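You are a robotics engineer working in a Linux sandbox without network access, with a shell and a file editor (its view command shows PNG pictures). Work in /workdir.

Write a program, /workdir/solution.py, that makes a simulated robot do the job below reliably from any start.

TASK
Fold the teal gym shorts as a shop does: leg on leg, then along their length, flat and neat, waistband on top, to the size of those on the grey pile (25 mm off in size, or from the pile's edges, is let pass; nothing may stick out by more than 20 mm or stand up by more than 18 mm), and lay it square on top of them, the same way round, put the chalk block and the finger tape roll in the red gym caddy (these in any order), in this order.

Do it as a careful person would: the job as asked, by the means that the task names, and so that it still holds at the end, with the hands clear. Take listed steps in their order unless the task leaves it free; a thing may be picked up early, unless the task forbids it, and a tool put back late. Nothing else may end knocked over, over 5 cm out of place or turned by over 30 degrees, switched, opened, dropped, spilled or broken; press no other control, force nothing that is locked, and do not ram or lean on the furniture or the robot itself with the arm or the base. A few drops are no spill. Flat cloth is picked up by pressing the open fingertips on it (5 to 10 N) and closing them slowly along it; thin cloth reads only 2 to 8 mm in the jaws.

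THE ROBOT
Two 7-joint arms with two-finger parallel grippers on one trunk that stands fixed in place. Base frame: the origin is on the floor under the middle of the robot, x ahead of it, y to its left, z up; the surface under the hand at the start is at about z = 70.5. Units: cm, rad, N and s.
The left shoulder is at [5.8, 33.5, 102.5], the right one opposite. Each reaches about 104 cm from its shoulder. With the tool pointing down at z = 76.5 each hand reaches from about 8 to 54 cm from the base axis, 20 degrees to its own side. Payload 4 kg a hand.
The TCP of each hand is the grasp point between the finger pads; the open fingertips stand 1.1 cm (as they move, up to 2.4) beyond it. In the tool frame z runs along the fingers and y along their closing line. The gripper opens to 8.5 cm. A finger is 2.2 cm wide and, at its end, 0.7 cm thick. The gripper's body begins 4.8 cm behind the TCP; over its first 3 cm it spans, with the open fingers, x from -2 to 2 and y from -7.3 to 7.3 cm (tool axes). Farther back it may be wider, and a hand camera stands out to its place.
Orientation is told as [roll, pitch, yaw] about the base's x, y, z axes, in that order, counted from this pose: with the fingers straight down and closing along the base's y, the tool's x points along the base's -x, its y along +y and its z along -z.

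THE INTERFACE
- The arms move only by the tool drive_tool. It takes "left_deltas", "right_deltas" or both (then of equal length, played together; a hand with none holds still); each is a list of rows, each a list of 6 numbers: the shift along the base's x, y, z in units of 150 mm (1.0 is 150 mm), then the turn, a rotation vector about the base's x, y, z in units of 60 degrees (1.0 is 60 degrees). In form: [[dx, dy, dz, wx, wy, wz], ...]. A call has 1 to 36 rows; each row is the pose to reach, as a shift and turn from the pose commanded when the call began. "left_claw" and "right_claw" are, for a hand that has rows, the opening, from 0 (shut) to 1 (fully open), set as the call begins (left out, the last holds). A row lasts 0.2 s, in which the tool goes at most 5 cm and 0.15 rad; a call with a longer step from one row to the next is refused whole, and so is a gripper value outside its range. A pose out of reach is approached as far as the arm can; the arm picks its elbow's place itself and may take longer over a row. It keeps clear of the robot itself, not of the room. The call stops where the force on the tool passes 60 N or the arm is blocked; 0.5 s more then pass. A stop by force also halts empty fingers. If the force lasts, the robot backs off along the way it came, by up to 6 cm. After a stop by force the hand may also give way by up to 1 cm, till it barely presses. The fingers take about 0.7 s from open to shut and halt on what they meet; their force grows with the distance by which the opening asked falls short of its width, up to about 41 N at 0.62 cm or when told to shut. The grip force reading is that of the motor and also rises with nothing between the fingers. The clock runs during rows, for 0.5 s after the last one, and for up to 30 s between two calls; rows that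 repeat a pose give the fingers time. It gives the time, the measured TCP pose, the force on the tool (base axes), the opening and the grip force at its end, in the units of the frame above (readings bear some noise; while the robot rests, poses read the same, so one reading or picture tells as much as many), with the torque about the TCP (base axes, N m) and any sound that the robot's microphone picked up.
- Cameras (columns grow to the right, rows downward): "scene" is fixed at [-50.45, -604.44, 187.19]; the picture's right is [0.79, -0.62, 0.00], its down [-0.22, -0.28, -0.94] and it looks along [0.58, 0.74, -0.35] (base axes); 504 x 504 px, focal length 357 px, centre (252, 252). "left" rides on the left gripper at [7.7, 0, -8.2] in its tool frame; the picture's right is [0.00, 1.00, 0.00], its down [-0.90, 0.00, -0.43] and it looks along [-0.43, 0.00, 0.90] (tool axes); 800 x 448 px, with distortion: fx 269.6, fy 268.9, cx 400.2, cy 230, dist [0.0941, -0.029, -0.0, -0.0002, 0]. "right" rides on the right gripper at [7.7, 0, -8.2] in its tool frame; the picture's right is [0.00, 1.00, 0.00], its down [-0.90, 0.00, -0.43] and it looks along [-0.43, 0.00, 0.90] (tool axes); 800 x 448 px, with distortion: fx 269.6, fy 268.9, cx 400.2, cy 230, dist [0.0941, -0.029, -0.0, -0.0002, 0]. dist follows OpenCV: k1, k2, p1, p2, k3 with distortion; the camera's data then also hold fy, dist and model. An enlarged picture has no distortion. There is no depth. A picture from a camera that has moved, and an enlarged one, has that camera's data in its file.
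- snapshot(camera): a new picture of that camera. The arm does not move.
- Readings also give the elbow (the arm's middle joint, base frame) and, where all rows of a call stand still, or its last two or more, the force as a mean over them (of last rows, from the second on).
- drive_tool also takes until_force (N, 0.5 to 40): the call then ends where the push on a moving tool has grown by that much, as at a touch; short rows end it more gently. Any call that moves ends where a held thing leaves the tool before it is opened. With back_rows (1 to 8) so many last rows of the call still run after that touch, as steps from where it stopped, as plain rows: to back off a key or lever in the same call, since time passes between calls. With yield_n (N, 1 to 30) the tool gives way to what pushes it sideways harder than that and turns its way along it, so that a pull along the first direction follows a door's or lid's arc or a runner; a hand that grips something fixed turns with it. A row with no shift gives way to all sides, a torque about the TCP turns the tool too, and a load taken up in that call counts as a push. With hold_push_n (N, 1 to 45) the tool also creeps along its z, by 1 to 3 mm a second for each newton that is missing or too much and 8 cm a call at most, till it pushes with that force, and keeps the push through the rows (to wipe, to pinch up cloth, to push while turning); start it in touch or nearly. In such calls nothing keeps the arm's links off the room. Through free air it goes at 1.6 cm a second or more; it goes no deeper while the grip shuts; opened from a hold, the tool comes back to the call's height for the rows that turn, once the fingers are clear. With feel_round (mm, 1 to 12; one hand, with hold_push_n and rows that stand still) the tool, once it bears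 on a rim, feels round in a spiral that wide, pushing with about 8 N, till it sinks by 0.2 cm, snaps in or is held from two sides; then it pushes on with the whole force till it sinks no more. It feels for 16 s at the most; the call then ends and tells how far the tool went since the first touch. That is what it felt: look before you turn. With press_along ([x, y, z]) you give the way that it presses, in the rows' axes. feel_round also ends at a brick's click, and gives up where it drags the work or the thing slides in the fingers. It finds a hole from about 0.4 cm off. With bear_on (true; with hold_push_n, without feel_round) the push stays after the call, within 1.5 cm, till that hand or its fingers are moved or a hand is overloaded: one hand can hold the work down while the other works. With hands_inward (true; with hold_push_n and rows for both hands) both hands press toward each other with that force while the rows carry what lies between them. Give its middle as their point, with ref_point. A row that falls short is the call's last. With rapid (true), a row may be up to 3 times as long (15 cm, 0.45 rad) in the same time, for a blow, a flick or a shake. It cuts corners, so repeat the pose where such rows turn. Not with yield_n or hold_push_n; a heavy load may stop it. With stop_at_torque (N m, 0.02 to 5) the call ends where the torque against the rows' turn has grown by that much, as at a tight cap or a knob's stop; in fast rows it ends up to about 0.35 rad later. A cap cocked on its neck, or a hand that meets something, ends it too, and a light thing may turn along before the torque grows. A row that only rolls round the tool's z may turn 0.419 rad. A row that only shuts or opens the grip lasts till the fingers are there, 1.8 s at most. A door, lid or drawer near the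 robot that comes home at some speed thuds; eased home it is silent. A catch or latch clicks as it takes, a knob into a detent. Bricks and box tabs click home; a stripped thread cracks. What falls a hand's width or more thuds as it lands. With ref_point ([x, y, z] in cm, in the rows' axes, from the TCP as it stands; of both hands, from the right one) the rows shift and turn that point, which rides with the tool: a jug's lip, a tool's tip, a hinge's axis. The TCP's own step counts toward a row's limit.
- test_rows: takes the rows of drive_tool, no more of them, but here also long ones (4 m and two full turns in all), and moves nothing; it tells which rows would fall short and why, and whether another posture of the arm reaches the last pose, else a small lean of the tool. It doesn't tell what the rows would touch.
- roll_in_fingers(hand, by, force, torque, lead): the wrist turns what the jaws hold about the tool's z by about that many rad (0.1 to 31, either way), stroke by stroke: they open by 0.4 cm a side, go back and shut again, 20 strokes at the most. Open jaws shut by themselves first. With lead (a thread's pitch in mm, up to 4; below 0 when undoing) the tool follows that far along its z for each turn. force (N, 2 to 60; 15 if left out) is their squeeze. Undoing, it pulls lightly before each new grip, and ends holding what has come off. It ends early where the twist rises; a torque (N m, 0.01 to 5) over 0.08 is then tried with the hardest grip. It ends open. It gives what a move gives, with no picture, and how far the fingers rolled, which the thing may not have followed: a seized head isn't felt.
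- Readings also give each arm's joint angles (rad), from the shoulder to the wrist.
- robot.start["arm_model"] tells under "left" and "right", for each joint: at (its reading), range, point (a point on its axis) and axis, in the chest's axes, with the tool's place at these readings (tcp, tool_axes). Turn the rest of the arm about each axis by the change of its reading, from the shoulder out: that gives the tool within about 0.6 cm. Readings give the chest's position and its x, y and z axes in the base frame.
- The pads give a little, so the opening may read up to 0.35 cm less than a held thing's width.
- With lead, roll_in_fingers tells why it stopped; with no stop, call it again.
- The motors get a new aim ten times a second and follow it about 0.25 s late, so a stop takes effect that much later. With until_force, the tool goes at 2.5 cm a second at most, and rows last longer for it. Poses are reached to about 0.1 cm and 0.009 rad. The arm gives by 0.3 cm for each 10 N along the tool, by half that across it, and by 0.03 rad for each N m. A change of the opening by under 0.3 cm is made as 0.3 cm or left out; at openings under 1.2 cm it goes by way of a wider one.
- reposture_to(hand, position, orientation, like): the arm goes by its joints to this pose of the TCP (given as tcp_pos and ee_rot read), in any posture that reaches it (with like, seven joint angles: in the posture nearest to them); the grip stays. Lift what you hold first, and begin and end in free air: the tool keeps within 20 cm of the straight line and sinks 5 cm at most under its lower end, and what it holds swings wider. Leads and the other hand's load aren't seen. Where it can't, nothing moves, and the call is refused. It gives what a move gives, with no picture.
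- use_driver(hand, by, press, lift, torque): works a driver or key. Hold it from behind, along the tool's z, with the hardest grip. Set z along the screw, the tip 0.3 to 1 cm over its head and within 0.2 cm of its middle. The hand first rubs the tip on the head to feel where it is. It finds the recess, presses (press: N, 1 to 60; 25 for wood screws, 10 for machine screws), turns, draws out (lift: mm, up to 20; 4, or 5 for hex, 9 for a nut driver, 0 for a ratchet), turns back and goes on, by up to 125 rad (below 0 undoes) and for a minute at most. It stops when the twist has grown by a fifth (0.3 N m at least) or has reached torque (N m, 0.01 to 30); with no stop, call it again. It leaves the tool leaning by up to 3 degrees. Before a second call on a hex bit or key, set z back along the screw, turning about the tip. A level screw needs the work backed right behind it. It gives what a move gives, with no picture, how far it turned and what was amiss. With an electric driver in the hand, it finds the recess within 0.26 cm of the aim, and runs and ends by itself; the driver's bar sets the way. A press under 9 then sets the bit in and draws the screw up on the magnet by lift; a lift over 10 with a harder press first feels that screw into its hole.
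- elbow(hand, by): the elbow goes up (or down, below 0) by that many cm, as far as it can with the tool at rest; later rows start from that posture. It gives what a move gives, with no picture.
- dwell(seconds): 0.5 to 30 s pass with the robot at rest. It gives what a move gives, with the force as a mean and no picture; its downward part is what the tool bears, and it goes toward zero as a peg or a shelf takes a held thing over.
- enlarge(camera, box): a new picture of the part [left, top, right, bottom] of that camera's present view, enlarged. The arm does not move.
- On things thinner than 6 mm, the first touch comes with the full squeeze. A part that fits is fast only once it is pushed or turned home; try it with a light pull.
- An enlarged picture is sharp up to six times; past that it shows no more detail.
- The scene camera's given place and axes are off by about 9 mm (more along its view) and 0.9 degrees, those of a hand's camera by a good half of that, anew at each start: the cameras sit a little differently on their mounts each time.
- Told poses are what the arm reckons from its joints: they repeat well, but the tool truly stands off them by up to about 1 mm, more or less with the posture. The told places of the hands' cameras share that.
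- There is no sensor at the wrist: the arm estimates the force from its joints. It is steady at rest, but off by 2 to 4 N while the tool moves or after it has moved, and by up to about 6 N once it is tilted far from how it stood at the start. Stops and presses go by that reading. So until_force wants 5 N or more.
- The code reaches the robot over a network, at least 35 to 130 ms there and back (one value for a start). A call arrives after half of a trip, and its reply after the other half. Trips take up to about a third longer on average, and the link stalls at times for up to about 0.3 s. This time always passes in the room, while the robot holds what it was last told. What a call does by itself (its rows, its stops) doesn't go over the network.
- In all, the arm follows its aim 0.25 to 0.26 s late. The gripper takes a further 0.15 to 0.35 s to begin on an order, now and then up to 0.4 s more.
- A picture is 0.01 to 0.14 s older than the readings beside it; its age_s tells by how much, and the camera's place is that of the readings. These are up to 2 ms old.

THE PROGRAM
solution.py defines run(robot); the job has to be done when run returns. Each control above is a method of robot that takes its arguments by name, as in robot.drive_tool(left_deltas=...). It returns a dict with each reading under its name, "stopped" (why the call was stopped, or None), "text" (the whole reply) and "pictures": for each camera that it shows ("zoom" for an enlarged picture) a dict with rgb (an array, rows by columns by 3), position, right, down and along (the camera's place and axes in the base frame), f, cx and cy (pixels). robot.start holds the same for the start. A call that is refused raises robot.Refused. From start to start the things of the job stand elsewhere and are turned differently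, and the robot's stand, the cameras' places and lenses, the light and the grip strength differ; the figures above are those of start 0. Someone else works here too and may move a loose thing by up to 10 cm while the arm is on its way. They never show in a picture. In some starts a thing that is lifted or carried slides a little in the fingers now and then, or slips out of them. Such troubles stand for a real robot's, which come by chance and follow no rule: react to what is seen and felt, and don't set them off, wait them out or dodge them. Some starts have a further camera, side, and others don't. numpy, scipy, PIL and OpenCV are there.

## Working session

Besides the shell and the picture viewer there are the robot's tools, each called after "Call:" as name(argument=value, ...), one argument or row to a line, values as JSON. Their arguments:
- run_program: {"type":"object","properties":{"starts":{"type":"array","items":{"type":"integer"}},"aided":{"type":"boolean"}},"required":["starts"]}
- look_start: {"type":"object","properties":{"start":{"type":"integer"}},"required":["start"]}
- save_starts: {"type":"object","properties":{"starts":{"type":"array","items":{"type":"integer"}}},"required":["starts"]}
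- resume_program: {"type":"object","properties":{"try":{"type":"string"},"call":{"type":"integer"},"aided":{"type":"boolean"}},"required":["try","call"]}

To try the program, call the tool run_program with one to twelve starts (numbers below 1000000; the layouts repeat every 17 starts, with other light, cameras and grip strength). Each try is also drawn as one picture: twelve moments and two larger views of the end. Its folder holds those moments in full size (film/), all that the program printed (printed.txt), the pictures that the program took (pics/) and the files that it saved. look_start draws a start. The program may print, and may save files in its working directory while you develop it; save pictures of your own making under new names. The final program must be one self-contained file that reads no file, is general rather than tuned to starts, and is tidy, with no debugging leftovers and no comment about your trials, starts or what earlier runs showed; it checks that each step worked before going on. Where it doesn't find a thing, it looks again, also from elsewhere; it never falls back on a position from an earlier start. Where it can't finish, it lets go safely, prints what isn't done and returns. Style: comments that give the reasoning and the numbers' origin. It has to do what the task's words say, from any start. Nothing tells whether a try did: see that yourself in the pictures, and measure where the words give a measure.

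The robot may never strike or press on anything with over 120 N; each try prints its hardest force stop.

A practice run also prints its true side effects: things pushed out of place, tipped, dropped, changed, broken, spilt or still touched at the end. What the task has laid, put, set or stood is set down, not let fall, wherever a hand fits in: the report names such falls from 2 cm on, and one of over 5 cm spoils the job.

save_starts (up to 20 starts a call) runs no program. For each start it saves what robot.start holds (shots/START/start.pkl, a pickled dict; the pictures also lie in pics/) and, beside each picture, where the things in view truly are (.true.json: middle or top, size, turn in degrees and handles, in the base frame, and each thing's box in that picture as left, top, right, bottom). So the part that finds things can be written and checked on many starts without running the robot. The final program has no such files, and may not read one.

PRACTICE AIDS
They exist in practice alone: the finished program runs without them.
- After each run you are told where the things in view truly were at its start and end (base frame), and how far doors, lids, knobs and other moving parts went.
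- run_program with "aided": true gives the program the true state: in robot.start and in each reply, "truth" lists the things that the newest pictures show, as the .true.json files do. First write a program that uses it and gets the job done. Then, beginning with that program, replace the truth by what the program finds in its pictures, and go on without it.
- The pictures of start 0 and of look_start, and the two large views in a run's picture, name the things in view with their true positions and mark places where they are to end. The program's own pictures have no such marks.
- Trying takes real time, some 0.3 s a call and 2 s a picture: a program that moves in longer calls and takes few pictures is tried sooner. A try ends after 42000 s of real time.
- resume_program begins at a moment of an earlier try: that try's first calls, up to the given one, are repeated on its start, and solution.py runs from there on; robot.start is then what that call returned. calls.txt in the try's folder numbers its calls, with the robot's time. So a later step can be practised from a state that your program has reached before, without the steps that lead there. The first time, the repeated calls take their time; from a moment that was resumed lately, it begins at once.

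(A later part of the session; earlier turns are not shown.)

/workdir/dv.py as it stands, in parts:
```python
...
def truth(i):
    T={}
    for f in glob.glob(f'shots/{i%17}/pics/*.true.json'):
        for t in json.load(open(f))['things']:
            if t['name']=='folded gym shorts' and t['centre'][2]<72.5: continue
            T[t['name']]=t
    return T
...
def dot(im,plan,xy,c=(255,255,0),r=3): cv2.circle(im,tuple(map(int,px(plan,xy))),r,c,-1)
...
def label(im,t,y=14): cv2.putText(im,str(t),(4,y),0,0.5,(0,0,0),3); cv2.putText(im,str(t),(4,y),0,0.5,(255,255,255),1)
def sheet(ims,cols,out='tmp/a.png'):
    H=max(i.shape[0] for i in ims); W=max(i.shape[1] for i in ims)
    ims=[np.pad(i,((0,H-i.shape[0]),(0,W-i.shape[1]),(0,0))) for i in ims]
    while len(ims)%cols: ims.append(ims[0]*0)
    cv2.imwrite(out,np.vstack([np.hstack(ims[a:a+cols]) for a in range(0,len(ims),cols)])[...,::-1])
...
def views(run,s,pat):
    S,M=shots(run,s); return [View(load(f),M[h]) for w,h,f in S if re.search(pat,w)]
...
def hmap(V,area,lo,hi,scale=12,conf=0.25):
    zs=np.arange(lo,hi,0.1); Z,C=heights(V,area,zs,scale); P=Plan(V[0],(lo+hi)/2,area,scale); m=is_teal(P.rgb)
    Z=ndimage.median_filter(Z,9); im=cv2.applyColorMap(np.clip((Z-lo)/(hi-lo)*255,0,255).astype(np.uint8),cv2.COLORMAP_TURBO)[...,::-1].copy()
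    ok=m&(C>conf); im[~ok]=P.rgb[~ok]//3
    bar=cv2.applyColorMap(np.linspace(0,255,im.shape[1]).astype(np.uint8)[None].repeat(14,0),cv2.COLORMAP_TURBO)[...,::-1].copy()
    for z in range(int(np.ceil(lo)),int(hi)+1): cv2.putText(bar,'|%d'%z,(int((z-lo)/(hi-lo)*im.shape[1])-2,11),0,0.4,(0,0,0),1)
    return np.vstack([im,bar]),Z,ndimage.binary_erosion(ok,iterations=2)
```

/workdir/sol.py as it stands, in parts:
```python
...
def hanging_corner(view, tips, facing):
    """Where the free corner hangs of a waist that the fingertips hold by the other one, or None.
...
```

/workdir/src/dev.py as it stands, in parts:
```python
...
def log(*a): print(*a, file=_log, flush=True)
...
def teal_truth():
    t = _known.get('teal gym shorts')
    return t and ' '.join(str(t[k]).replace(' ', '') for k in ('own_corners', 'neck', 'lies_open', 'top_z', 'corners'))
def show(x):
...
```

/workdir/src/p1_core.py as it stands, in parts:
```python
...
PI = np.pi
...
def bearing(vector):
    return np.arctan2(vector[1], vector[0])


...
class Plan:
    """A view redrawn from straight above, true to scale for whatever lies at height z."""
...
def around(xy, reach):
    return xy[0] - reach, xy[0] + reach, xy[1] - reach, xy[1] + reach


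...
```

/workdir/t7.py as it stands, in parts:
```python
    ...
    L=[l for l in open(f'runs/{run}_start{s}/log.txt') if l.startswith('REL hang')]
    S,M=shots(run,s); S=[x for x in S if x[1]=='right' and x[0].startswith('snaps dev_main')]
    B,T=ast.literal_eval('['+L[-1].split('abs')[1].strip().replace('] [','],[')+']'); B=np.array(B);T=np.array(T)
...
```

```bash
cd /workdir && for s in 4 5 6 8 9 0 3; do grep "leg_on_leg" runs/014_start$s/log.txt | grep -v "^==\|File\|job\."| tail -6 | cut -c1-420; echo; done
```

```text
43 drive pinch:630<leg_on_leg:767 t=64 L[42.8 -9.8 73.6] w5.51 g0 F[0 0 0] q[ 0.9 0.9 0. 1.4 -0. 0.8 -0.9] R[73.6 -9. 73.7] w5.51 g0 F[-2 0 1] q[ 0.3 1.2 -0.1 0.8 0.1 1. 2.7]
44 drive pinch:632<leg_on_leg:767 t=66 L[42.8 -9.9 72.7] w5.59 g2 F[0 2 8] q[ 0.9 1. 0. 1.4 -0. 0.8 -0.9] R[73.6 -9. 72.9] w5.51 g1 F[-2 0 6] q[ 0.3 1.2 -0.1 0.8 0.1 1. 2.7]
45 drive pinch:633<leg_on_leg:767 t=72 L[ 42.9 -10. 73.1] w0.44 g8 F[1 1 8] q[ 0.9 1. 0. 1.4 -0. 0.8 -0.9] R[73.8 -9. 73.4] w0.59 g25 F[-2 1 8] q[ 0.3 1.2 -0.1 0.8 0.1 1. 2.7]
46 drive leg_on_leg:775<dev_main:1042 t=77 L[ 42.6 -16.8 102.1] w0.44 g8 F[0 0 0] q[ 0.6 1. -1.2 0.8 0.9 1.7 -1.3] R[ 73. -19.9 101.7] w0.52 g23 F[0 1 2] q[ 0.1 0.8 -0.2 0.8 0.1 1.3 2.9] !! left hand out of reach, approached as far as the arm can: row 12 (row 12: the arm would meet the other arm; short by 2.6 cm and 0.035 rad)
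47 drive draw_taut:646<leg_on_leg:776 t=79 L[ 41.8 -16.6 102. ] w0.44 g8 F[ 1 1 -1] q[ 0.6 0.9 -1.2 0.9 0.9 1.7 -1.4] R[ 74. -19.9 101.7] w0.52 g22 F[-1 0 1] q[ 0.1 0.8 -0.2 0.7 0.1 1.4 2.9] STOP stopped in row 4 (left hand): the force on the tool changed by as much
48 drive leg_on_leg:777<dev_main:1042 t=81 L[ 41.6 -17.7 100.8] w0.44 g8 F[1 1 0] q[ 0.6 1. -1.2 0.8 0.9 1.7 -1.4] R[ 73.7 -19.9 100. ] w0.52 g22 F[-2 0 2] q[-0. 0.9 -0.6 0.8 0.5 1.4 2.7] !! left hand out of reach, approached as far as the arm can: row 1 (row 1: the arm would meet the other arm; short by 0.7 cm and 0.0 rad)

42 drive pinch:630<leg_on_leg:767 t=66 L[40.4 -7.4 73. ] w7.53 g0 F[2 1 1] q[ 0.9 0.9 0. 1.6 0. 0.7 -0.9] R[71.3 -6. 73.6] w5.54 g0 F[0 1 0] q[ 0.3 1.2 -0.2 0.8 0.2 1.1 2.7]
43 drive pinch:632<leg_on_leg:767 t=68 L[40.4 -7.4 72.1] w7.57 g2 F[-1 3 6] q[ 0.9 0.9 0. 1.6 0. 0.7 -0.9] R[71.3 -6. 72.8] w5.58 g1 F[-3 1 7] q[ 0.3 1.2 -0.2 0.8 0.2 1.1 2.7]
44 drive pinch:633<leg_on_leg:767 t=71 L[40.6 -7.4 73.1] w0.43 g34 F[1 4 8] q[ 0.9 0.9 -0. 1.6 -0. 0.7 -0.9] R[71.5 -6. 73.3] w0.51 g34 F[-2 1 8] q[ 0.3 1.2 -0.2 0.8 0.2 1.1 2.7]
45 drive leg_on_leg:775<dev_main:1042 t=78 L[ 40.2 -14.9 102.2] w0.43 g34 F[1 2 0] q[ 0.6 0.9 -1.1 0.9 0.8 1.7 -1.4] R[ 70.7 -16.9 101.6] w0.51 g34 F[ 0 0 -2] q[ 0.2 0.8 -0.2 0.8 0.2 1.4 2.8] !! left hand out of reach, approached as far as the arm can: row 12 (row 12: the arm would meet the other arm; short by 1.8 cm and 0.0 rad)
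46 drive draw_taut:646<leg_on_leg:776 t=79 L[ 39.9 -14.8 102.2] w0.43 g34 F[ 4 1 -1] q[ 0.6 0.9 -1.1 0.9 0.8 1.7 -1.4] R[ 71.2 -16.9 101.6] w0.51 g34 F[-3 0 -1] q[ 0.2 0.8 -0.2 0.8 0.2 1.4 2.8] STOP stopped in row 4 (right hand): the force on the tool changed by as muc
47 drive leg_on_leg:777<dev_main:1042 t=80 L[ 39.9 -15.7 100.6] w0.43 g33 F[ 3 2 -2] q[ 0.6 0.9 -1.1 0.9 0.8 1.7 -1.4] R[ 71.1 -16.9 98.4] w0.51 g34 F[-3 1 1] q[ 0.2 0.8 -0.2 0.8 0.2 1.4 2.8] !! left hand out of reach, approached as far as the arm can: row 2 (row 2: the arm would meet the other arm; short by 2.4 cm and 0.0 rad)

42 drive pinch:630<leg_on_leg:767 t=66 L[ 40. -11.9 72.8] w8.47 g0 F[ 1 -1 1] q[ 0.9 1. -0.1 1.4 0.1 0.8 -1.1] R[ 70.9 -10.9 73.4] w5.53 g0 F[-1 -2 0] q[ 0.2 1.2 -0.2 0.8 0.3 1.1 2.7]
43 drive pinch:632<leg_on_leg:767 t=67 L[ 40. -12. 71.9] w8.28 g4 F[0 1 8] q[ 0.9 1. -0.1 1.4 0.1 0.8 -1.1] R[ 71. -10.9 72.8] w5.57 g1 F[-2 -2 8] q[ 0.2 1.2 -0.2 0.8 0.3 1.1 2.7]
44 drive pinch:633<leg_on_leg:767 t=72 L[ 40.2 -12. 73.2] w0.36 g35 F[1 0 8] q[ 0.9 1. -0.1 1.4 0.1 0.8 -1.1] R[ 71.2 -10.8 73.3] w0.61 g19 F[-1 -2 8] q[ 0.2 1.2 -0.3 0.8 0.3 1.1 2.7]
45 drive leg_on_leg:775<dev_main:1042 t=75 L[ 39.7 -21.6 101.8] w0.36 g35 F[ 1 0 -3] q[ 1. 0.8 -0.1 0.8 0.1 1.5 -1.1] R[ 70.3 -22.2 101.6] w0.51 g35 F[ 0 -1 -2] q[ 0. 0.8 -0.3 0.8 0.2 1.4 2.9]
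46 drive draw_taut:646<leg_on_leg:776 t=77 L[ 39. -21.6 101.8] w0.36 g35 F[ 3 0 -1] q[ 1. 0.8 -0.1 0.8 0.1 1.4 -1.1] R[ 71.2 -22.1 101.5] w0.51 g35 F[-2 -1 -3] q[ 0.1 0.8 -0.3 0.8 0.2 1.4 2.9] STOP stopped in row 4 (left hand): the force on the tool changed by as much
47 drive leg_on_leg:777<dev_main:1042 t=78 L[ 38.9 -21.8 100.2] w0.36 g34 F[ 2 1 -2] q[ 1. 0.8 -0.1 0.8 0.1 1.5 -1.1] R[ 70.8 -22.1 98.4] w0.51 g35 F[-3 -1 -1] q[ 0.1 0.8 -0.3 0.8 0.3 1.4 2.9] !! left hand out of reach, approached as far as the arm can: row 2 (row 2: the arm would meet the other arm; short by 1.7 cm and 0.035 rad)

43 drive pinch:630<leg_on_leg:767 t=72 L[ 40.3 -12.7 73.1] w7.48 g0 F[0 2 2] q[ 0.9 1. 0. 1.4 -0. 0.8 -1. ] R[ 71.2 -10.8 73.3] w5.52 g0 F[ 1 1 -1] q[ 0.2 1.2 -0.3 0.8 0.3 1.2 2.8]
44 drive pinch:632<leg_on_leg:767 t=74 L[ 40.3 -12.8 72.3] w7.48 g0 F[0 3 2] q[ 0.9 1. 0. 1.4 -0. 0.8 -1. ] R[ 71.2 -10.8 72.8] w5.60 g2 F[-1 0 8] q[ 0.2 1.2 -0.3 0.8 0.3 1.1 2.8]
45 drive pinch:633<leg_on_leg:767 t=78 L[ 40.4 -12.8 73.2] w0.36 g35 F[1 3 8] q[ 0.9 1. 0. 1.4 -0. 0.8 -1. ] R[ 71.4 -10.8 73.3] w0.76 g30 F[-1 0 8] q[ 0.2 1.2 -0.3 0.8 0.3 1.1 2.8]
46 drive leg_on_leg:775<dev_main:1042 t=81 L[ 40. -21.1 102. ] w0.36 g35 F[0 3 0] q[ 1. 0.8 0. 0.8 -0. 1.4 -1. ] R[ 70.6 -21.6 101.6] w0.71 g29 F[ 3 2 -2] q[ 0. 0.8 -0.4 0.8 0.3 1.4 2.8]
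47 drive draw_taut:646<leg_on_leg:776 t=83 L[ 39. -21. 102.] w0.36 g35 F[2 3 0] q[ 1. 0.7 0. 0.9 -0. 1.4 -1. ] R[ 71.8 -21.5 101.4] w0.71 g29 F[ 0 3 -2] q[ 0.1 0.8 -0.4 0.7 0.3 1.5 2.9] STOP stopped in row 5 (right hand): the force on the tool changed by as muc
48 drive leg_on_leg:777<dev_main:1042 t=84 L[ 38.7 -21.4 100. ] w0.36 g35 F[ 0 2 -1] q[ 1. 0.8 0. 0.8 -0. 1.5 -1. ] R[ 71. -21.6 98.5] w0.71 g29 F[ 0 4 -2] q[ 0. 0.9 -0.4 0.8 0.3 1.4 2.8] !! left hand out of reach, approached as far as the arm can: row 2 (row 2: the arm would meet the other arm; short by 1.6 cm and 0.035 rad)

43 drive pinch:630<leg_on_leg:767 t=67 L[ 40.3 -14.4 73. ] w7.51 g0 F[-1 1 -1] q[ 0.9 1. 0. 1.3 -0. 0.8 -1. ] R[ 71.3 -13.1 73.5] w5.47 g0 F[-1 1 2] q[ 0.2 1.2 -0.2 0.8 0.2 1.2 2.8]
44 drive pinch:632<leg_on_leg:767 t=68 L[ 40.2 -14.4 72.2] w7.62 g3 F[-1 1 7] q[ 1. 1. 0. 1.3 -0. 0.8 -1. ] R[ 71.3 -13.1 72.8] w5.51 g1 F[-2 0 7] q[ 0.2 1.2 -0.2 0.8 0.3 1.2 2.8]
45 drive pinch:633<leg_on_leg:767 t=74 L[ 40.4 -14.7 73.2] w0.41 g12 F[ 0 -1 7] q[ 0.9 1. 0. 1.3 -0. 0.8 -1. ] R[ 71.4 -12.9 73.2] w0.48 g44 F[1 0 8] q[ 0.2 1.2 -0.2 0.8 0.3 1.2 2.8]
46 drive leg_on_leg:775<dev_main:1042 t=78 L[ 39.8 -23.5 101.5] w0.41 g12 F[ 1 -1 -2] q[ 0.9 0.8 -0.3 0.8 0.2 1.4 -1.1] R[ 70.6 -24.3 101.6] w0.48 g44 F[ 0 0 -1] q[ 0. 0.8 -0.3 0.8 0.2 1.4 2.9]
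47 drive draw_taut:646<leg_on_leg:776 t=79 L[ 39. -23.3 101.6] w0.41 g12 F[ 2 1 -2] q[ 0.9 0.8 -0.3 0.9 0.2 1.4 -1.2] R[ 71.6 -24.3 101.5] w0.48 g44 F[-2 2 -1] q[ 0. 0.8 -0.3 0.7 0.2 1.5 2.9] STOP stopped in row 4 (right hand): the force on the tool changed by as muc
48 drive leg_on_leg:777<dev_main:1042 t=80 L[ 38.9 -23.8 99. ] w0.41 g11 F[ 2 2 -3] q[ 0.9 0.8 -0.3 0.8 0.2 1.4 -1.2] R[ 71. -24.2 98.4] w0.48 g44 F[0 0 2] q[ 0. 0.9 -0.3 0.8 0.2 1.5 2.9] !! left hand out of reach, approached as far as the arm can: row 2 (row 2: the arm would meet the other arm; short by 0.7 cm and 0.017 rad)

44 drive pinch:632<leg_on_leg:767 t=71 L[ 43.6 -22.7 72.4] w6.77 g1 F[0 0 7] q[ 1.1 1.2 0.4 0.9 -0.4 1.1 -0.8] R[ 74.6 -21.6 72.8] w5.54 g1 F[-2 0 7] q[ 0.1 1.3 -0.3 0.8 0.4 1.1 2.9]
45 drive pinch:633<leg_on_leg:767 t=74 L[ 43.9 -22.8 73.2] w0.43 g25 F[2 0 9] q[ 1.1 1.2 0.4 0.9 -0.4 1.1 -0.8] R[ 74.8 -21.6 73.2] w0.69 g33 F[1 0 8] q[ 0.1 1.3 -0.3 0.8 0.4 1.1 2.9]
46 drive leg_on_leg:775<dev_main:1042 t=77 L[ 42.8 -31.2 101.5] w0.36 g40 F[-1 -1 -2] q[ 1.2 0.8 0.4 0.9 -0.3 1.1 -0.9] R[ 73.7 -32.1 101.6] w0.63 g32 F[ 1 2 -2] q[-0.1 0.8 -0.4 0.8 0.3 1.4 3. ]
47 drive draw_taut:646<leg_on_leg:776 t=79 L[ 42.2 -31.2 101.5] w0.36 g41 F[ 2 -2 -3] q[ 1.2 0.8 0.4 0.9 -0.3 1.1 -0.9] R[ 74.8 -32.2 101.5] w0.63 g32 F[-2 1 -1] q[-0.1 0.9 -0.4 0.7 0.3 1.4 3. ] STOP stopped in row 5 (right hand): the force on the tool changed by as muc
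48 drive leg_on_leg:777<dev_main:1042 t=83 L[42.4 -2.3 74.4] w0.36 g41 F[ 0 -2 2] q[ 0.9 0.9 0.3 1.7 -0.4 0.7 -0.5] R[74.1 -2.4 74.3] w0.63 g33 F[-2 0 0] q[ 0.3 1.2 -0.3 0.8 0.4 0.9 2.5]
49 drive leg_on_leg:779<dev_main:1042 t=84 L[42.4 -2.2 74.2] w3.46 g0 F[ 0 -2 0] q[ 0.9 0.9 0.3 1.6 -0.3 0.7 -0.5] R[74.2 -2.4 74.3] w3.53 g0 F[-1 1 0] q[ 0.3 1.2 -0.3 0.8 0.4 0.9 2.5]

43 drive pinch:632<leg_on_leg:767 t=69 L[40.9 -2. 72.1] w7.80 g3 F[0 0 8] q[ 0.7 0.9 -0.1 1.7 0.1 0.6 -0.9] R[71.5 -0.6 72.9] w5.51 g1 F[-1 -1 8] q[ 0.5 1.2 0.1 0.8 -0. 1. 2.7]
44 drive pinch:633<leg_on_leg:767 t=75 L[41. -2. 73.1] w0.49 g6 F[1 0 9] q[ 0.7 0.9 -0.1 1.7 0.1 0.6 -0.9] R[71.6 -0.4 73.4] w0.52 g44 F[-2 -1 8] q[0.5 1.2 0.1 0.8 0. 1. 2.7]
45 drive leg_on_leg:775<dev_main:1042 t=78 L[ 40.6 -9. 102.2] w0.49 g5 F[ 2 0 -3] q[ 0.8 0.6 -0.2 1.1 0.1 1.4 -0.9] R[ 71. -11.9 101.6] w0.49 g45 F[ 0 0 -1] q[ 0.3 0.8 0. 0.9 -0. 1.3 2.8] !! left hand out of reach, approached as far as the arm can: row 12 (row 12: the arm would meet the other arm; short by 2.7 cm and 0.0 rad)
46 drive draw_taut:646<leg_on_leg:776 t=79 L[ 39.8 -8.8 102.2] w0.49 g5 F[ 3 0 -2] q[ 0.8 0.6 -0.2 1.1 0.1 1.4 -0.9] R[ 71.9 -12. 101.4] w0.49 g45 F[ 0 -1 -2] q[ 0.3 0.8 0. 0.8 -0. 1.3 2.8] STOP stopped in row 5 (right hand): the force on the tool changed by as muc
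47 drive leg_on_leg:777<dev_main:1042 t=88 L[39.5 18.3 74.2] w0.49 g6 F[2 0 2] q[-0.4 1.3 -1.4 2.1 1.5 1.3 -1.7] R[70.9 17.5 74. ] w0.49 g45 F[ 2 -1 2] q[ 0.6 1.3 -0.3 0.9 0.5 0.6 2.2]
48 drive leg_on_leg:779<dev_main:1042 t=89 L[39.5 18.3 74.2] w3.48 g0 F[1 0 0] q[-0.4 1.3 -1.4 2.1 1.5 1.3 -1.7] R[70.9 17.6 74.1] w3.48 g0 F[ 1 -1 2] q[ 0.6 1.3 -0.3 0.9 0.5 0.6 2.2]
```

```bash
cd /workdir && cat t2.py; grep -c enlar runs/014_start0/log.txt
```

```text
from dv import *
import ast,sys
run=sys.argv[1]; ims=[]
for s in map(int,sys.argv[2:]):
    V=views(run,s,'enlar dev_stereo:.*<dev_measure')
    L=[l.split() for l in open(f'runs/{run}_start{s}/log.txt') if l.startswith('== view_lane')]
    own=np.array(ast.literal_eval(L[0][2])); c=own[2:].mean(0); area=(c[0]-50,c[0]+4,c[1]-29,c[1]+28)
    P=Plan(V[0],71.5,area,8); im=P.rgb.copy()
    for p in own: dot(im,P,p,(255,0,0),2)
    label(im,s); ims.append(im)
    own=np.array(ast.literal_eval(L[1][2])); c=own[2:].mean(0); area=(c[0]-50,c[0]+4,c[1]-18,c[1]+20)
    ims.append(Plan(V[2],72,area,8).rgb)
    V=views(run,s,'enlar dev_stereo:.*<dev_main'); C=truth(s)['folded gym shorts']['centre']; area=around(C,19)
    ims.append(Plan(V[0],76,area,11).rgb); ims.append(hmap(V,area,74,80,11)[0])
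sheet(ims,4)
8
```

```bash
cd /workdir && cat > t2.py <<'E'
from dv import *
import ast,sys
run=sys.argv[1]; ims=[]
for s in map(int,sys.argv[2:]):
    V=views(run,s,'enlar dev_stereo:.*<dev_measure')
    L=[l.split() for l in open(f'runs/{run}_start{s}/log.txt') if l.startswith('== view_lane')]
    own=np.array(ast.literal_eval(L[0][2])); c=own[2:].mean(0); area=(c[0]-50,c[0]+4,c[1]-29,c[1]+28)
    P=Plan(V[0],71.5,area,7); im=P.rgb.copy()
    for p in own: dot(im,P,p,(255,0,0),2)
    label(im,s); ims.append(im)
    own=np.array(ast.literal_eval(L[1][2])); c=own[2:].mean(0); area=(c[0]-50,c[0]+4,c[1]-18,c[1]+20)
    P=Plan(V[1],72,area,7); im=P.rgb.copy()
    for p in own: dot(im,P,p,(255,0,0),2)
    ims.append(im)
    V=views(run,s,'enlar dev_stereo:.*<dev_main')[:3]; C=truth(s)['folded gym shorts']['centre']; area=around(C,19)
    ims.append(Plan(V[0],76,area,10).rgb); ims.append(hmap(V,area,74,80,10)[0])
sheet(ims,4)
E
python3 t2.py 014 0 2 3; cp tmp/a.png tmp/b.png; python3 t2.py 014 7 10 11
```

```text
(no output)
```

View /workdir/tmp/b.png

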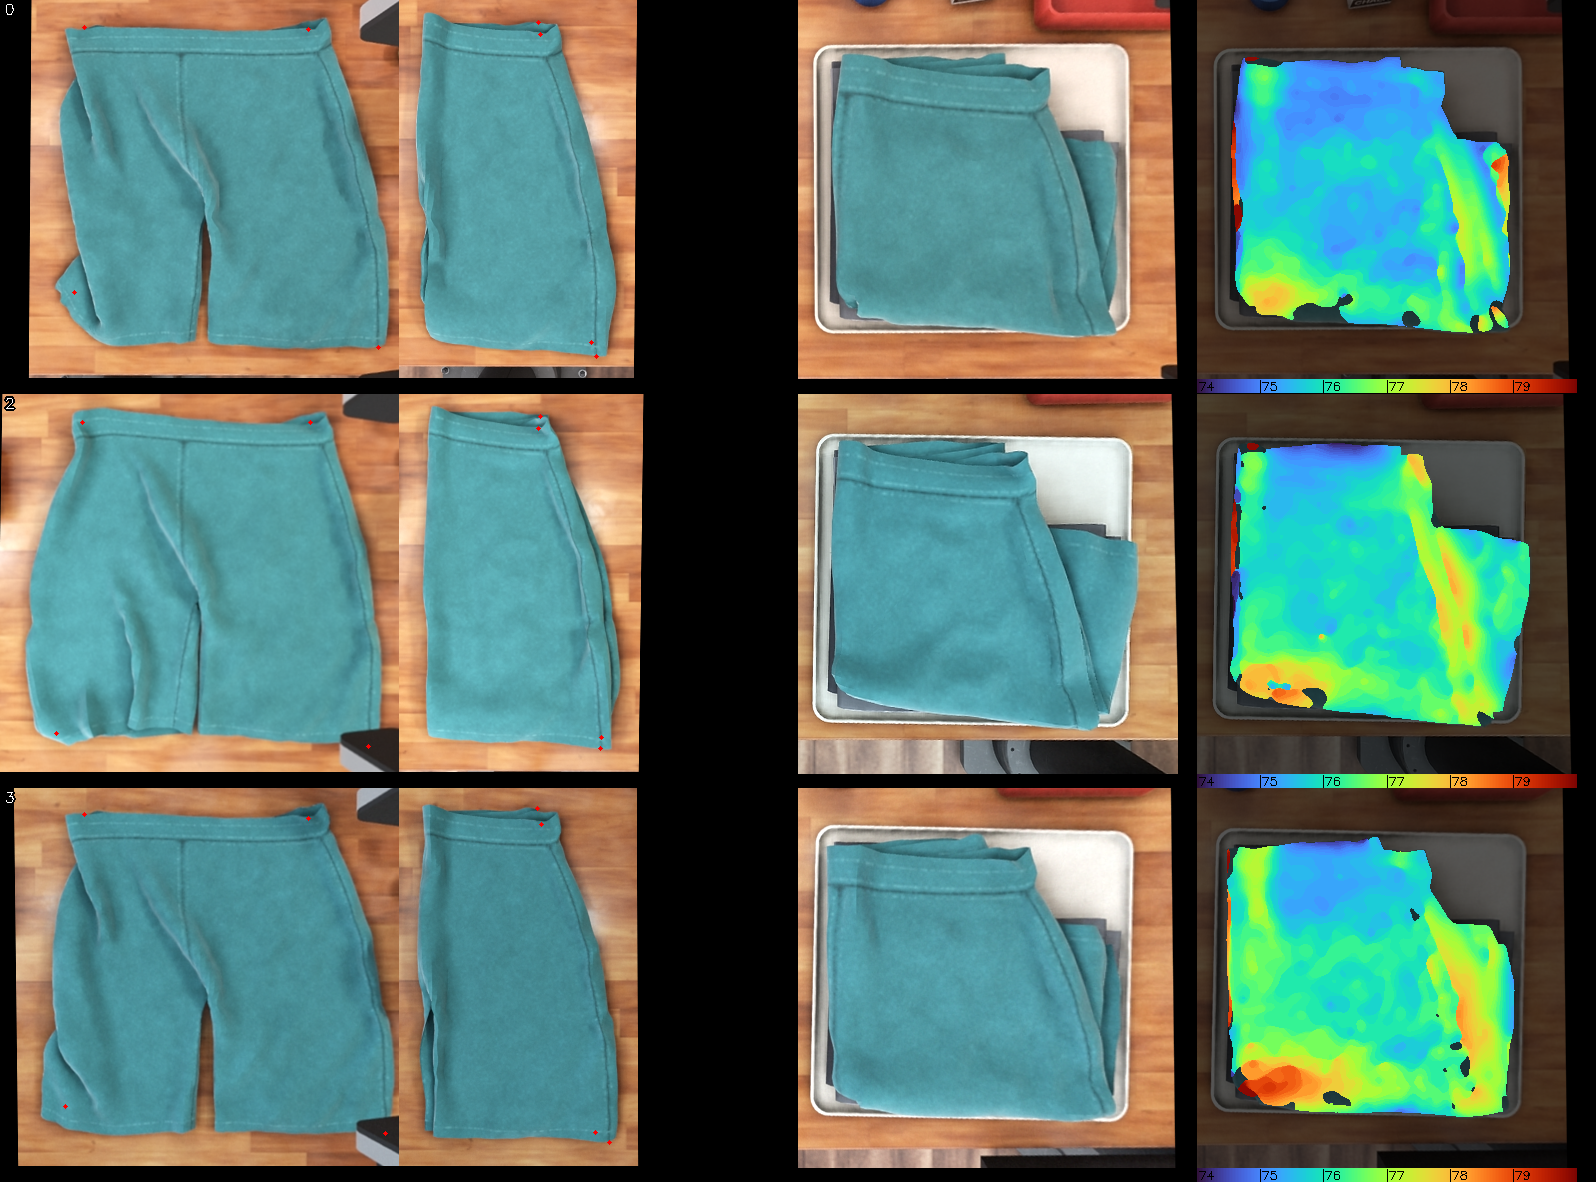

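View /workdir/tmp/a.png

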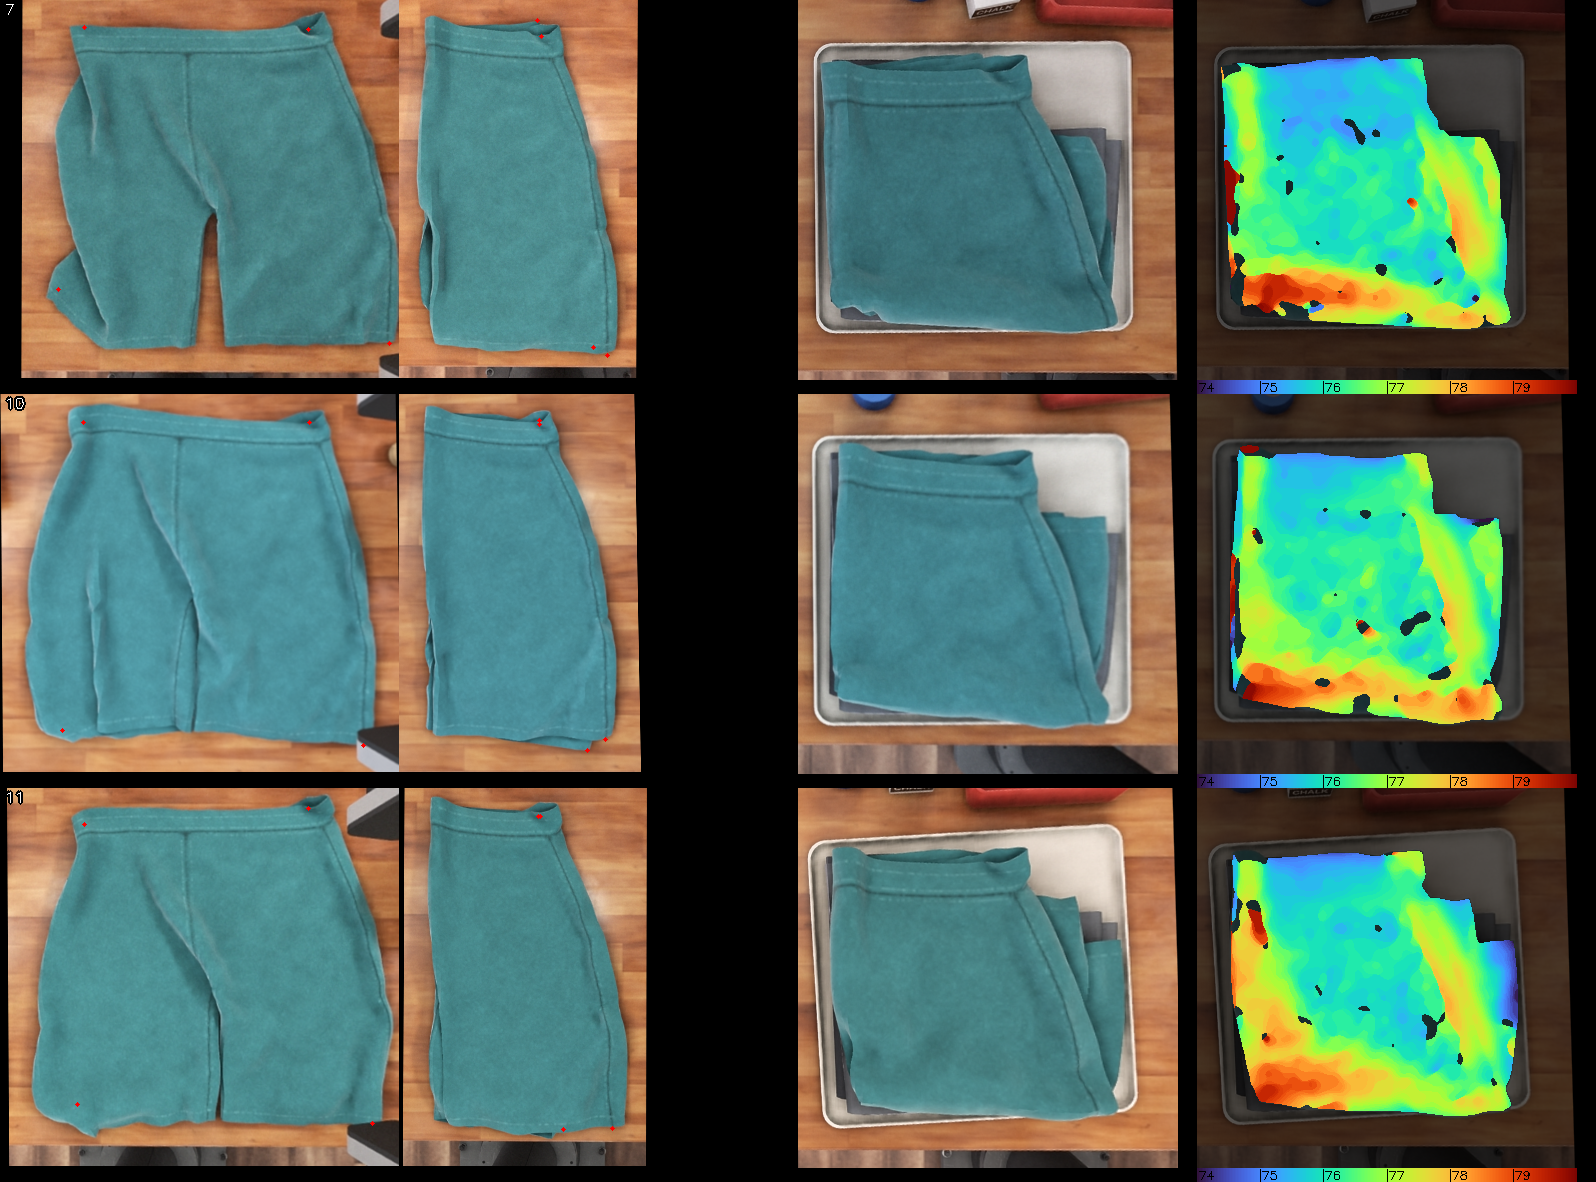

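```bash
cd /workdir && cat > t8.py <<'E'
from dv import *
ims=[]
for s in (0,7,2,3):
    V=views('014',s,'enlar dev_stereo:.*<dev_main'); C=truth(s)['folded gym shorts']['centre']; area=around(C,19)
    ims+= [hmap(V[:3],area,74,80,9)[0],hmap(V[3:],area,74,80,9)[0]]
for s in range(12):
    try: V=views('013',s,'enlar dev_stereo:.*<dev_main')
    except Exception as e: continue
    if len(V)<3: continue
    C=truth(s)['folded gym shorts']['centre']; area=around(C,19); im=hmap(V[:3],area,74,80,9)[0]; label(im,'013 %d'%s); ims.append(im)
sheet(ims,4)
E
python3 t8.py; grep -n "FOLD_\|NOSE" src_v1/*; for s in 0 2 3 7 10 11; do grep "fold_onto_pile" runs/014_start$s/log.txt | grep -o "[LR]\[[^]]*\] w[0-9.]* g[0-9]*" | tr '\n' ' ' | awk '{print}' | cut -c1-900 | sed 's/\[[^]]*\]//g'; done;  for s in 1 2 3 4; do grep "fold_onto_pile" runs/013_start$s/log.txt | grep -o "[LR]\[[^]]*\] w[0-9.]* g[0-9]*" | tr '\n' ' ' | sed 's/\[[^]]*\]//g'; echo; done
```

```text
src_v1/p1_core.py:32:FOLD_PINCH = 8.5
src_v1/p1_core.py:33:FOLD_LINE = 26.3
src_v1/p1_core.py:34:FOLD_SKEW = 0.6
src_v1/p1_core.py:35:NOSE = 2.4
src_v1/p3_job.py:198:        outer = -halved.cloth.span(halved.at(FOLD_LINE, 0), halved.left)[0]
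src_v1/p3_job.py:199:        grips = {"left": (FOLD_LINE - FOLD_SKEW, 2.5), "right": (FOLD_LINE + FOLD_SKEW, outer - 3)}
src_v1/p3_job.py:203:        self.pinch({hand: (halved.at(*grips[hand]), yaws[hand] + halved.turn, FOLD_PINCH, (0, -0.22 * SIDE[hand]))
src_v1/p3_job.py:210:                xy = pile.at(pile.size[0] / 2 - below + NOSE + ahead, pile.size[1] / 2 - 0.5 - inward)
src_v1/p3_job.py:219:        hanging = FOLD_LINE - NOSE
L w8.48 g0 L w8.48 g0 R w8.51 g0 L w8.48 g0 R w8.51 g0 L w8.51 g0 R w8.51 g0 L w8.55 g2 R w8.55 g0 L w0.82 g35 R w0.76 g36 L w0.79 g35 R w0.73 g35 L w0.79 g34 R w0.73 g36 L w3.46 g0 R w3.53 g0 
L w8.53 g0 L w8.53 g0 R w8.53 g0 L w8.53 g0 R w8.53 g0 L w8.53 g0 R w8.53 g0 L w8.53 g1 R w8.57 g1 L w0.85 g44 R w0.75 g37 L w0.85 g44 R w0.71 g35 L w0.85 g44 R w0.71 g36 L w3.54 g0 R w3.54 g0 
L w8.53 g0 L w8.53 g0 R w8.53 g0 L w8.53 g0 R w8.53 g0 L w8.53 g0 R w8.53 g0 L w8.55 g1 R w8.55 g1 L w0.84 g44 R w1.04 g44 L w0.81 g42 R w0.93 g37 L w0.81 g42 R w0.93 g39 L w3.51 g0 R w3.51 g0 
L w8.51 g0 L w8.51 g0 R w8.51 g0 L w8.51 g0 R w8.51 g0 L w8.51 g0 R w8.51 g0 L w8.56 g1 R w8.56 g1 L w0.87 g37 R w0.69 g31 L w0.81 g35 R w0.64 g30 L w0.85 g36 R w0.69 g30 L w3.52 g0 R w3.56 g0 
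L w8.52 g0 L w8.52 g0 R w8.52 g0 L w8.52 g0 R w8.52 g0 L w8.52 g0 R w8.52 g0 L w8.60 g2 R w8.56 g1 L w0.92 g43 R w1.08 g39 L w0.79 g39 R w0.76 g25 L w0.79 g38 R w0.72 g24 L w3.52 g0 R w3.52 g0 
L w8.52 g0 L w8.52 g0 R w8.52 g0 L w8.52 g0 R w8.52 g0 L w8.52 g0 R w8.52 g0 L w8.60 g1 R w8.57 g0 L w1.09 g28 R w0.88 g27 L w0.92 g24 R w0.80 g23 L w0.95 g25 R w0.80 g24 L w3.55 g0 R w3.52 g0 
L w8.47 g0 L w8.47 g0 R w8.51 g0 L w5.99 g0 R w6.03 g0 L w5.99 g0 R w6.03 g0 L w5.99 g1 R w6.07 g1 L w0.52 g45 R w1.11 g42 L w0.48 g45 R w0.55 g27 L w0.48 g45 R w0.59 g28 L w3.48 g0 R w3.48 g0 
L w8.53 g0 L w8.53 g0 R w8.53 g0 L w8.53 g0 R w8.53 g0 L w8.53 g1 R w8.53 g0 L w8.53 g0 R w8.57 g1 L w0.85 g42 R w0.71 g37 L w0.75 g38 R w0.71 g36 L w0.82 g40 R w0.71 g36 L w3.47 g0 R w3.54 g0 
L w8.53 g0 L w8.53 g0 R w8.53 g0 L w6.03 g0 R w6.00 g0 L w6.03 g0 R w6.00 g0 L w6.03 g1 R w6.09 g2 L w0.72 g34 R w0.61 g36 L w0.64 g30 R w0.55 g34 L w0.61 g30 R w0.55 g34 L w3.51 g0 R w3.45 g0 
L w8.47 g0 L w8.47 g0 R w8.51 g0 L w8.47 g0 R w8.51 g0 L w8.47 g0 R w8.51 g0 L w8.55 g2 R w8.55 g1 L w0.93 g32 R w0.81 g15 L w0.89 g31 R w0.78 g14 L w0.89 g31 R w0.78 g14 L w3.48 g0 R w3.48 g0 
```

View /workdir/tmp/a.png

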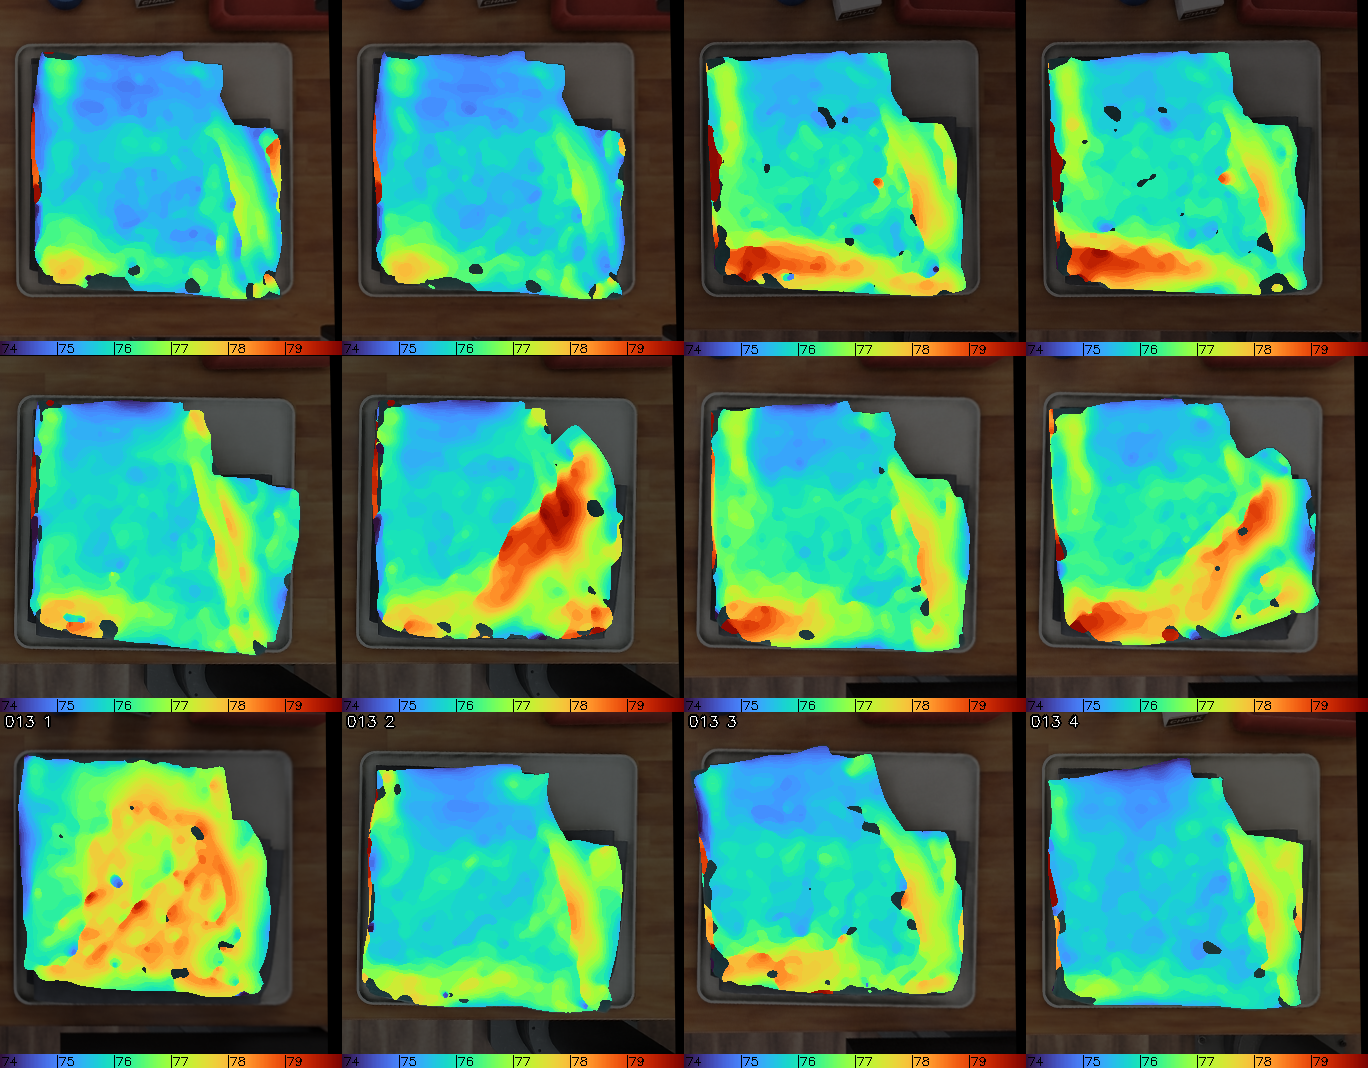

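```bash
cd /workdir && cat > t9.py <<'E'
from dv import *
import ast
ims=[]
for s in (0,6,11):
    V=views('013',s,'enlar dev_main'); A=np.array(truth(s)['teal gym shorts']['own_corners'][3])
    P=Plan(V[0],71,around(A[:2]+[2,0],6.5),36); im=P.rgb.copy(); dot(im,P,A,(255,0,0),3); ims.append(im)
s=6; v=views('013',s,'snaps dev_main')[0]; O=np.array(truth(s)['teal gym shorts']['own_corners']); 
for s in (0,2,3,4,7,10):
    L=[l for l in open(f'runs/014_start{s}/log.txt') if l.startswith('AWAIT')]
    B,T=ast.literal_eval('['+L[-1].split('abs')[1].strip().replace('] [','],[')+']'); B=np.array(B);T=np.array(T)
    v=views('014',s,'snaps await')[-1]; c=hanging_corner(v,T,bearing(v.axes[:,0])+PI/2)
    P=Plan(v,B[2],around(T,21),11); im=P.rgb.copy(); dot(im,P,B,(255,0,0),2); dot(im,P,T,(255,255,0),2); dot(im,P,c,(255,0,255),2); label(im,s); ims.append(im)
sheet(ims,3)
E
python3 t9.py
```

```text
(no output)
```

View /workdir/tmp/a.png

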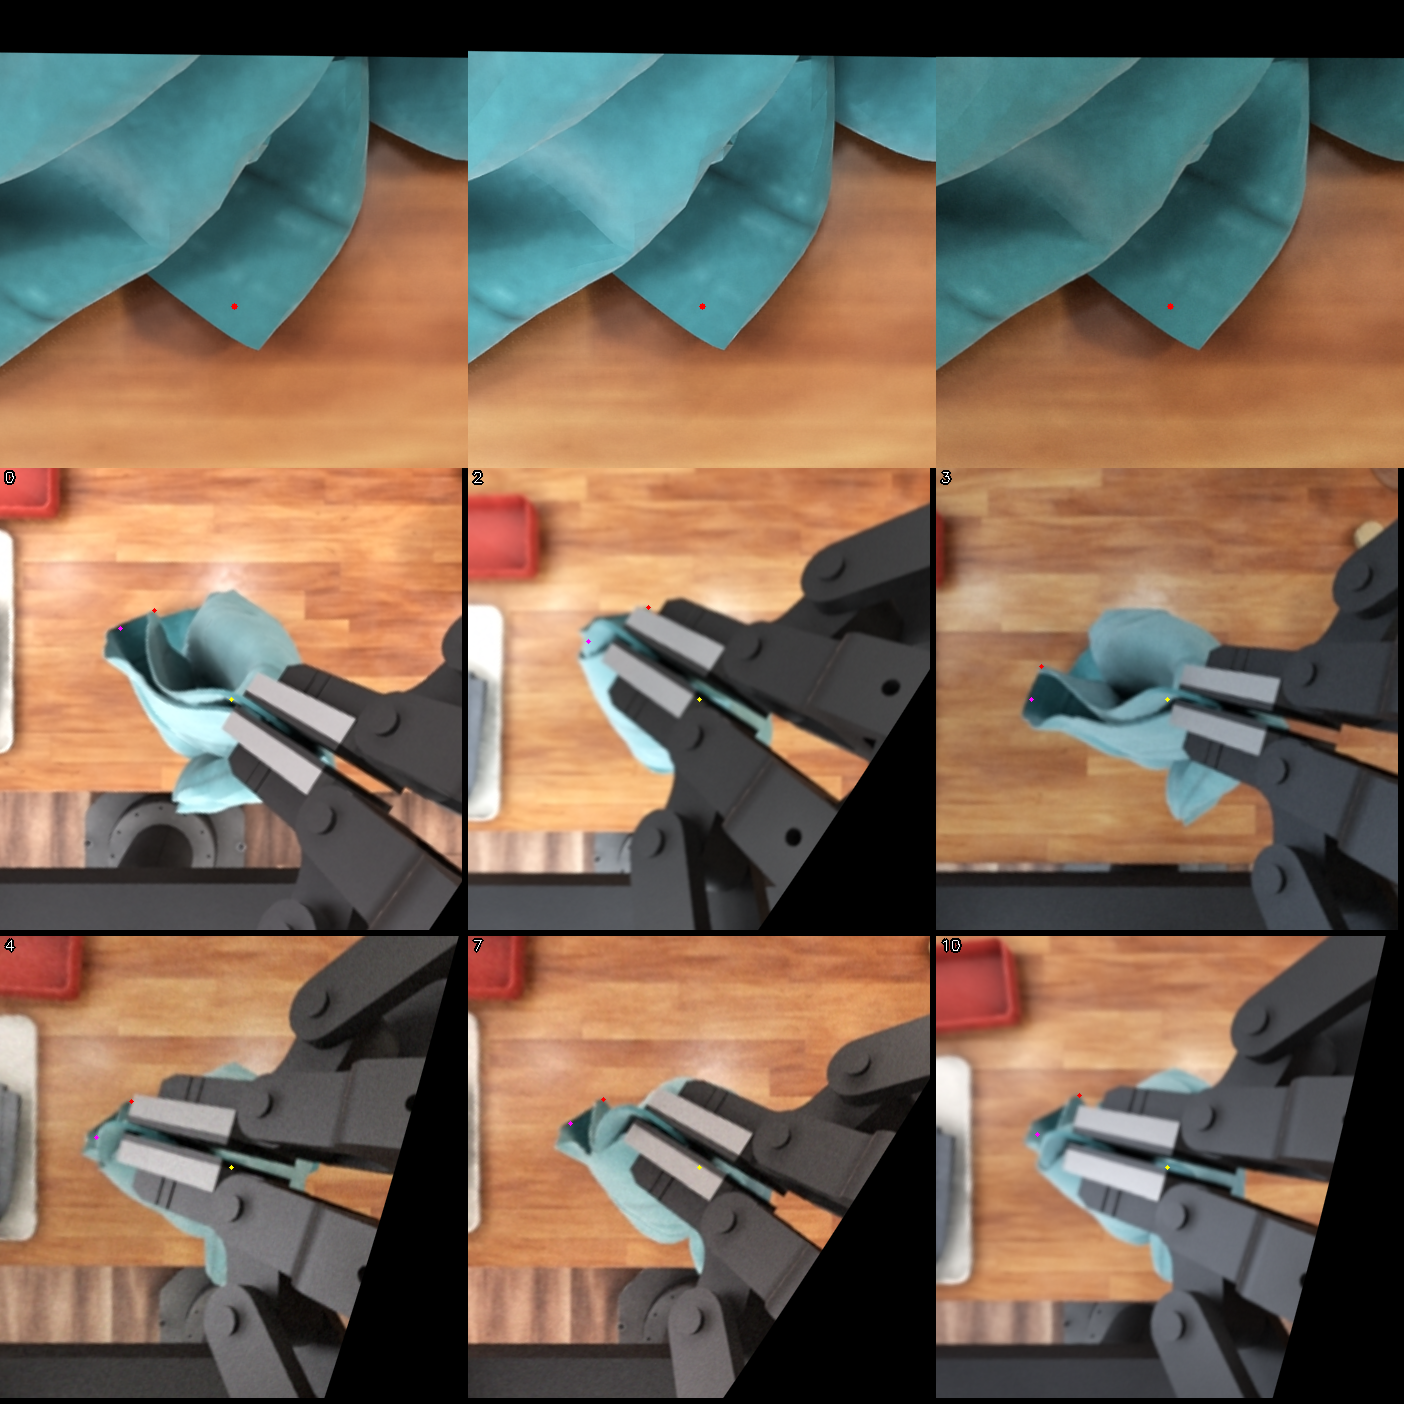

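```bash
cd /workdir && cat > t10.py <<'E'
from dv import *
import ast
ims=[]
for s in (2,4):
    V=views('013',s,'enlar dev_stereo:.*<dev_measure')
    L=[l.split() for l in open(f'runs/013_start{s}/log.txt') if l.startswith('== view_lane')]
    own=np.array(ast.literal_eval(L[0][2])); c=own[2:].mean(0); area=(c[0]-50,c[0]+4,c[1]-29,c[1]+28)
    ims+=[Plan(V[0],71.5,area,9).rgb,hmap(V[:2],area,70,75,9,0.15)[0]]
    own=np.array(ast.literal_eval(L[1][2])); c=own[2:].mean(0); area=(c[0]-50,c[0]+4,c[1]-18,c[1]+20)
    ims.append(hmap(V[2:],area,70,75,9,0.15)[0])
sheet(ims,3)
E
python3 t10.py
```

```text
(no output)
```

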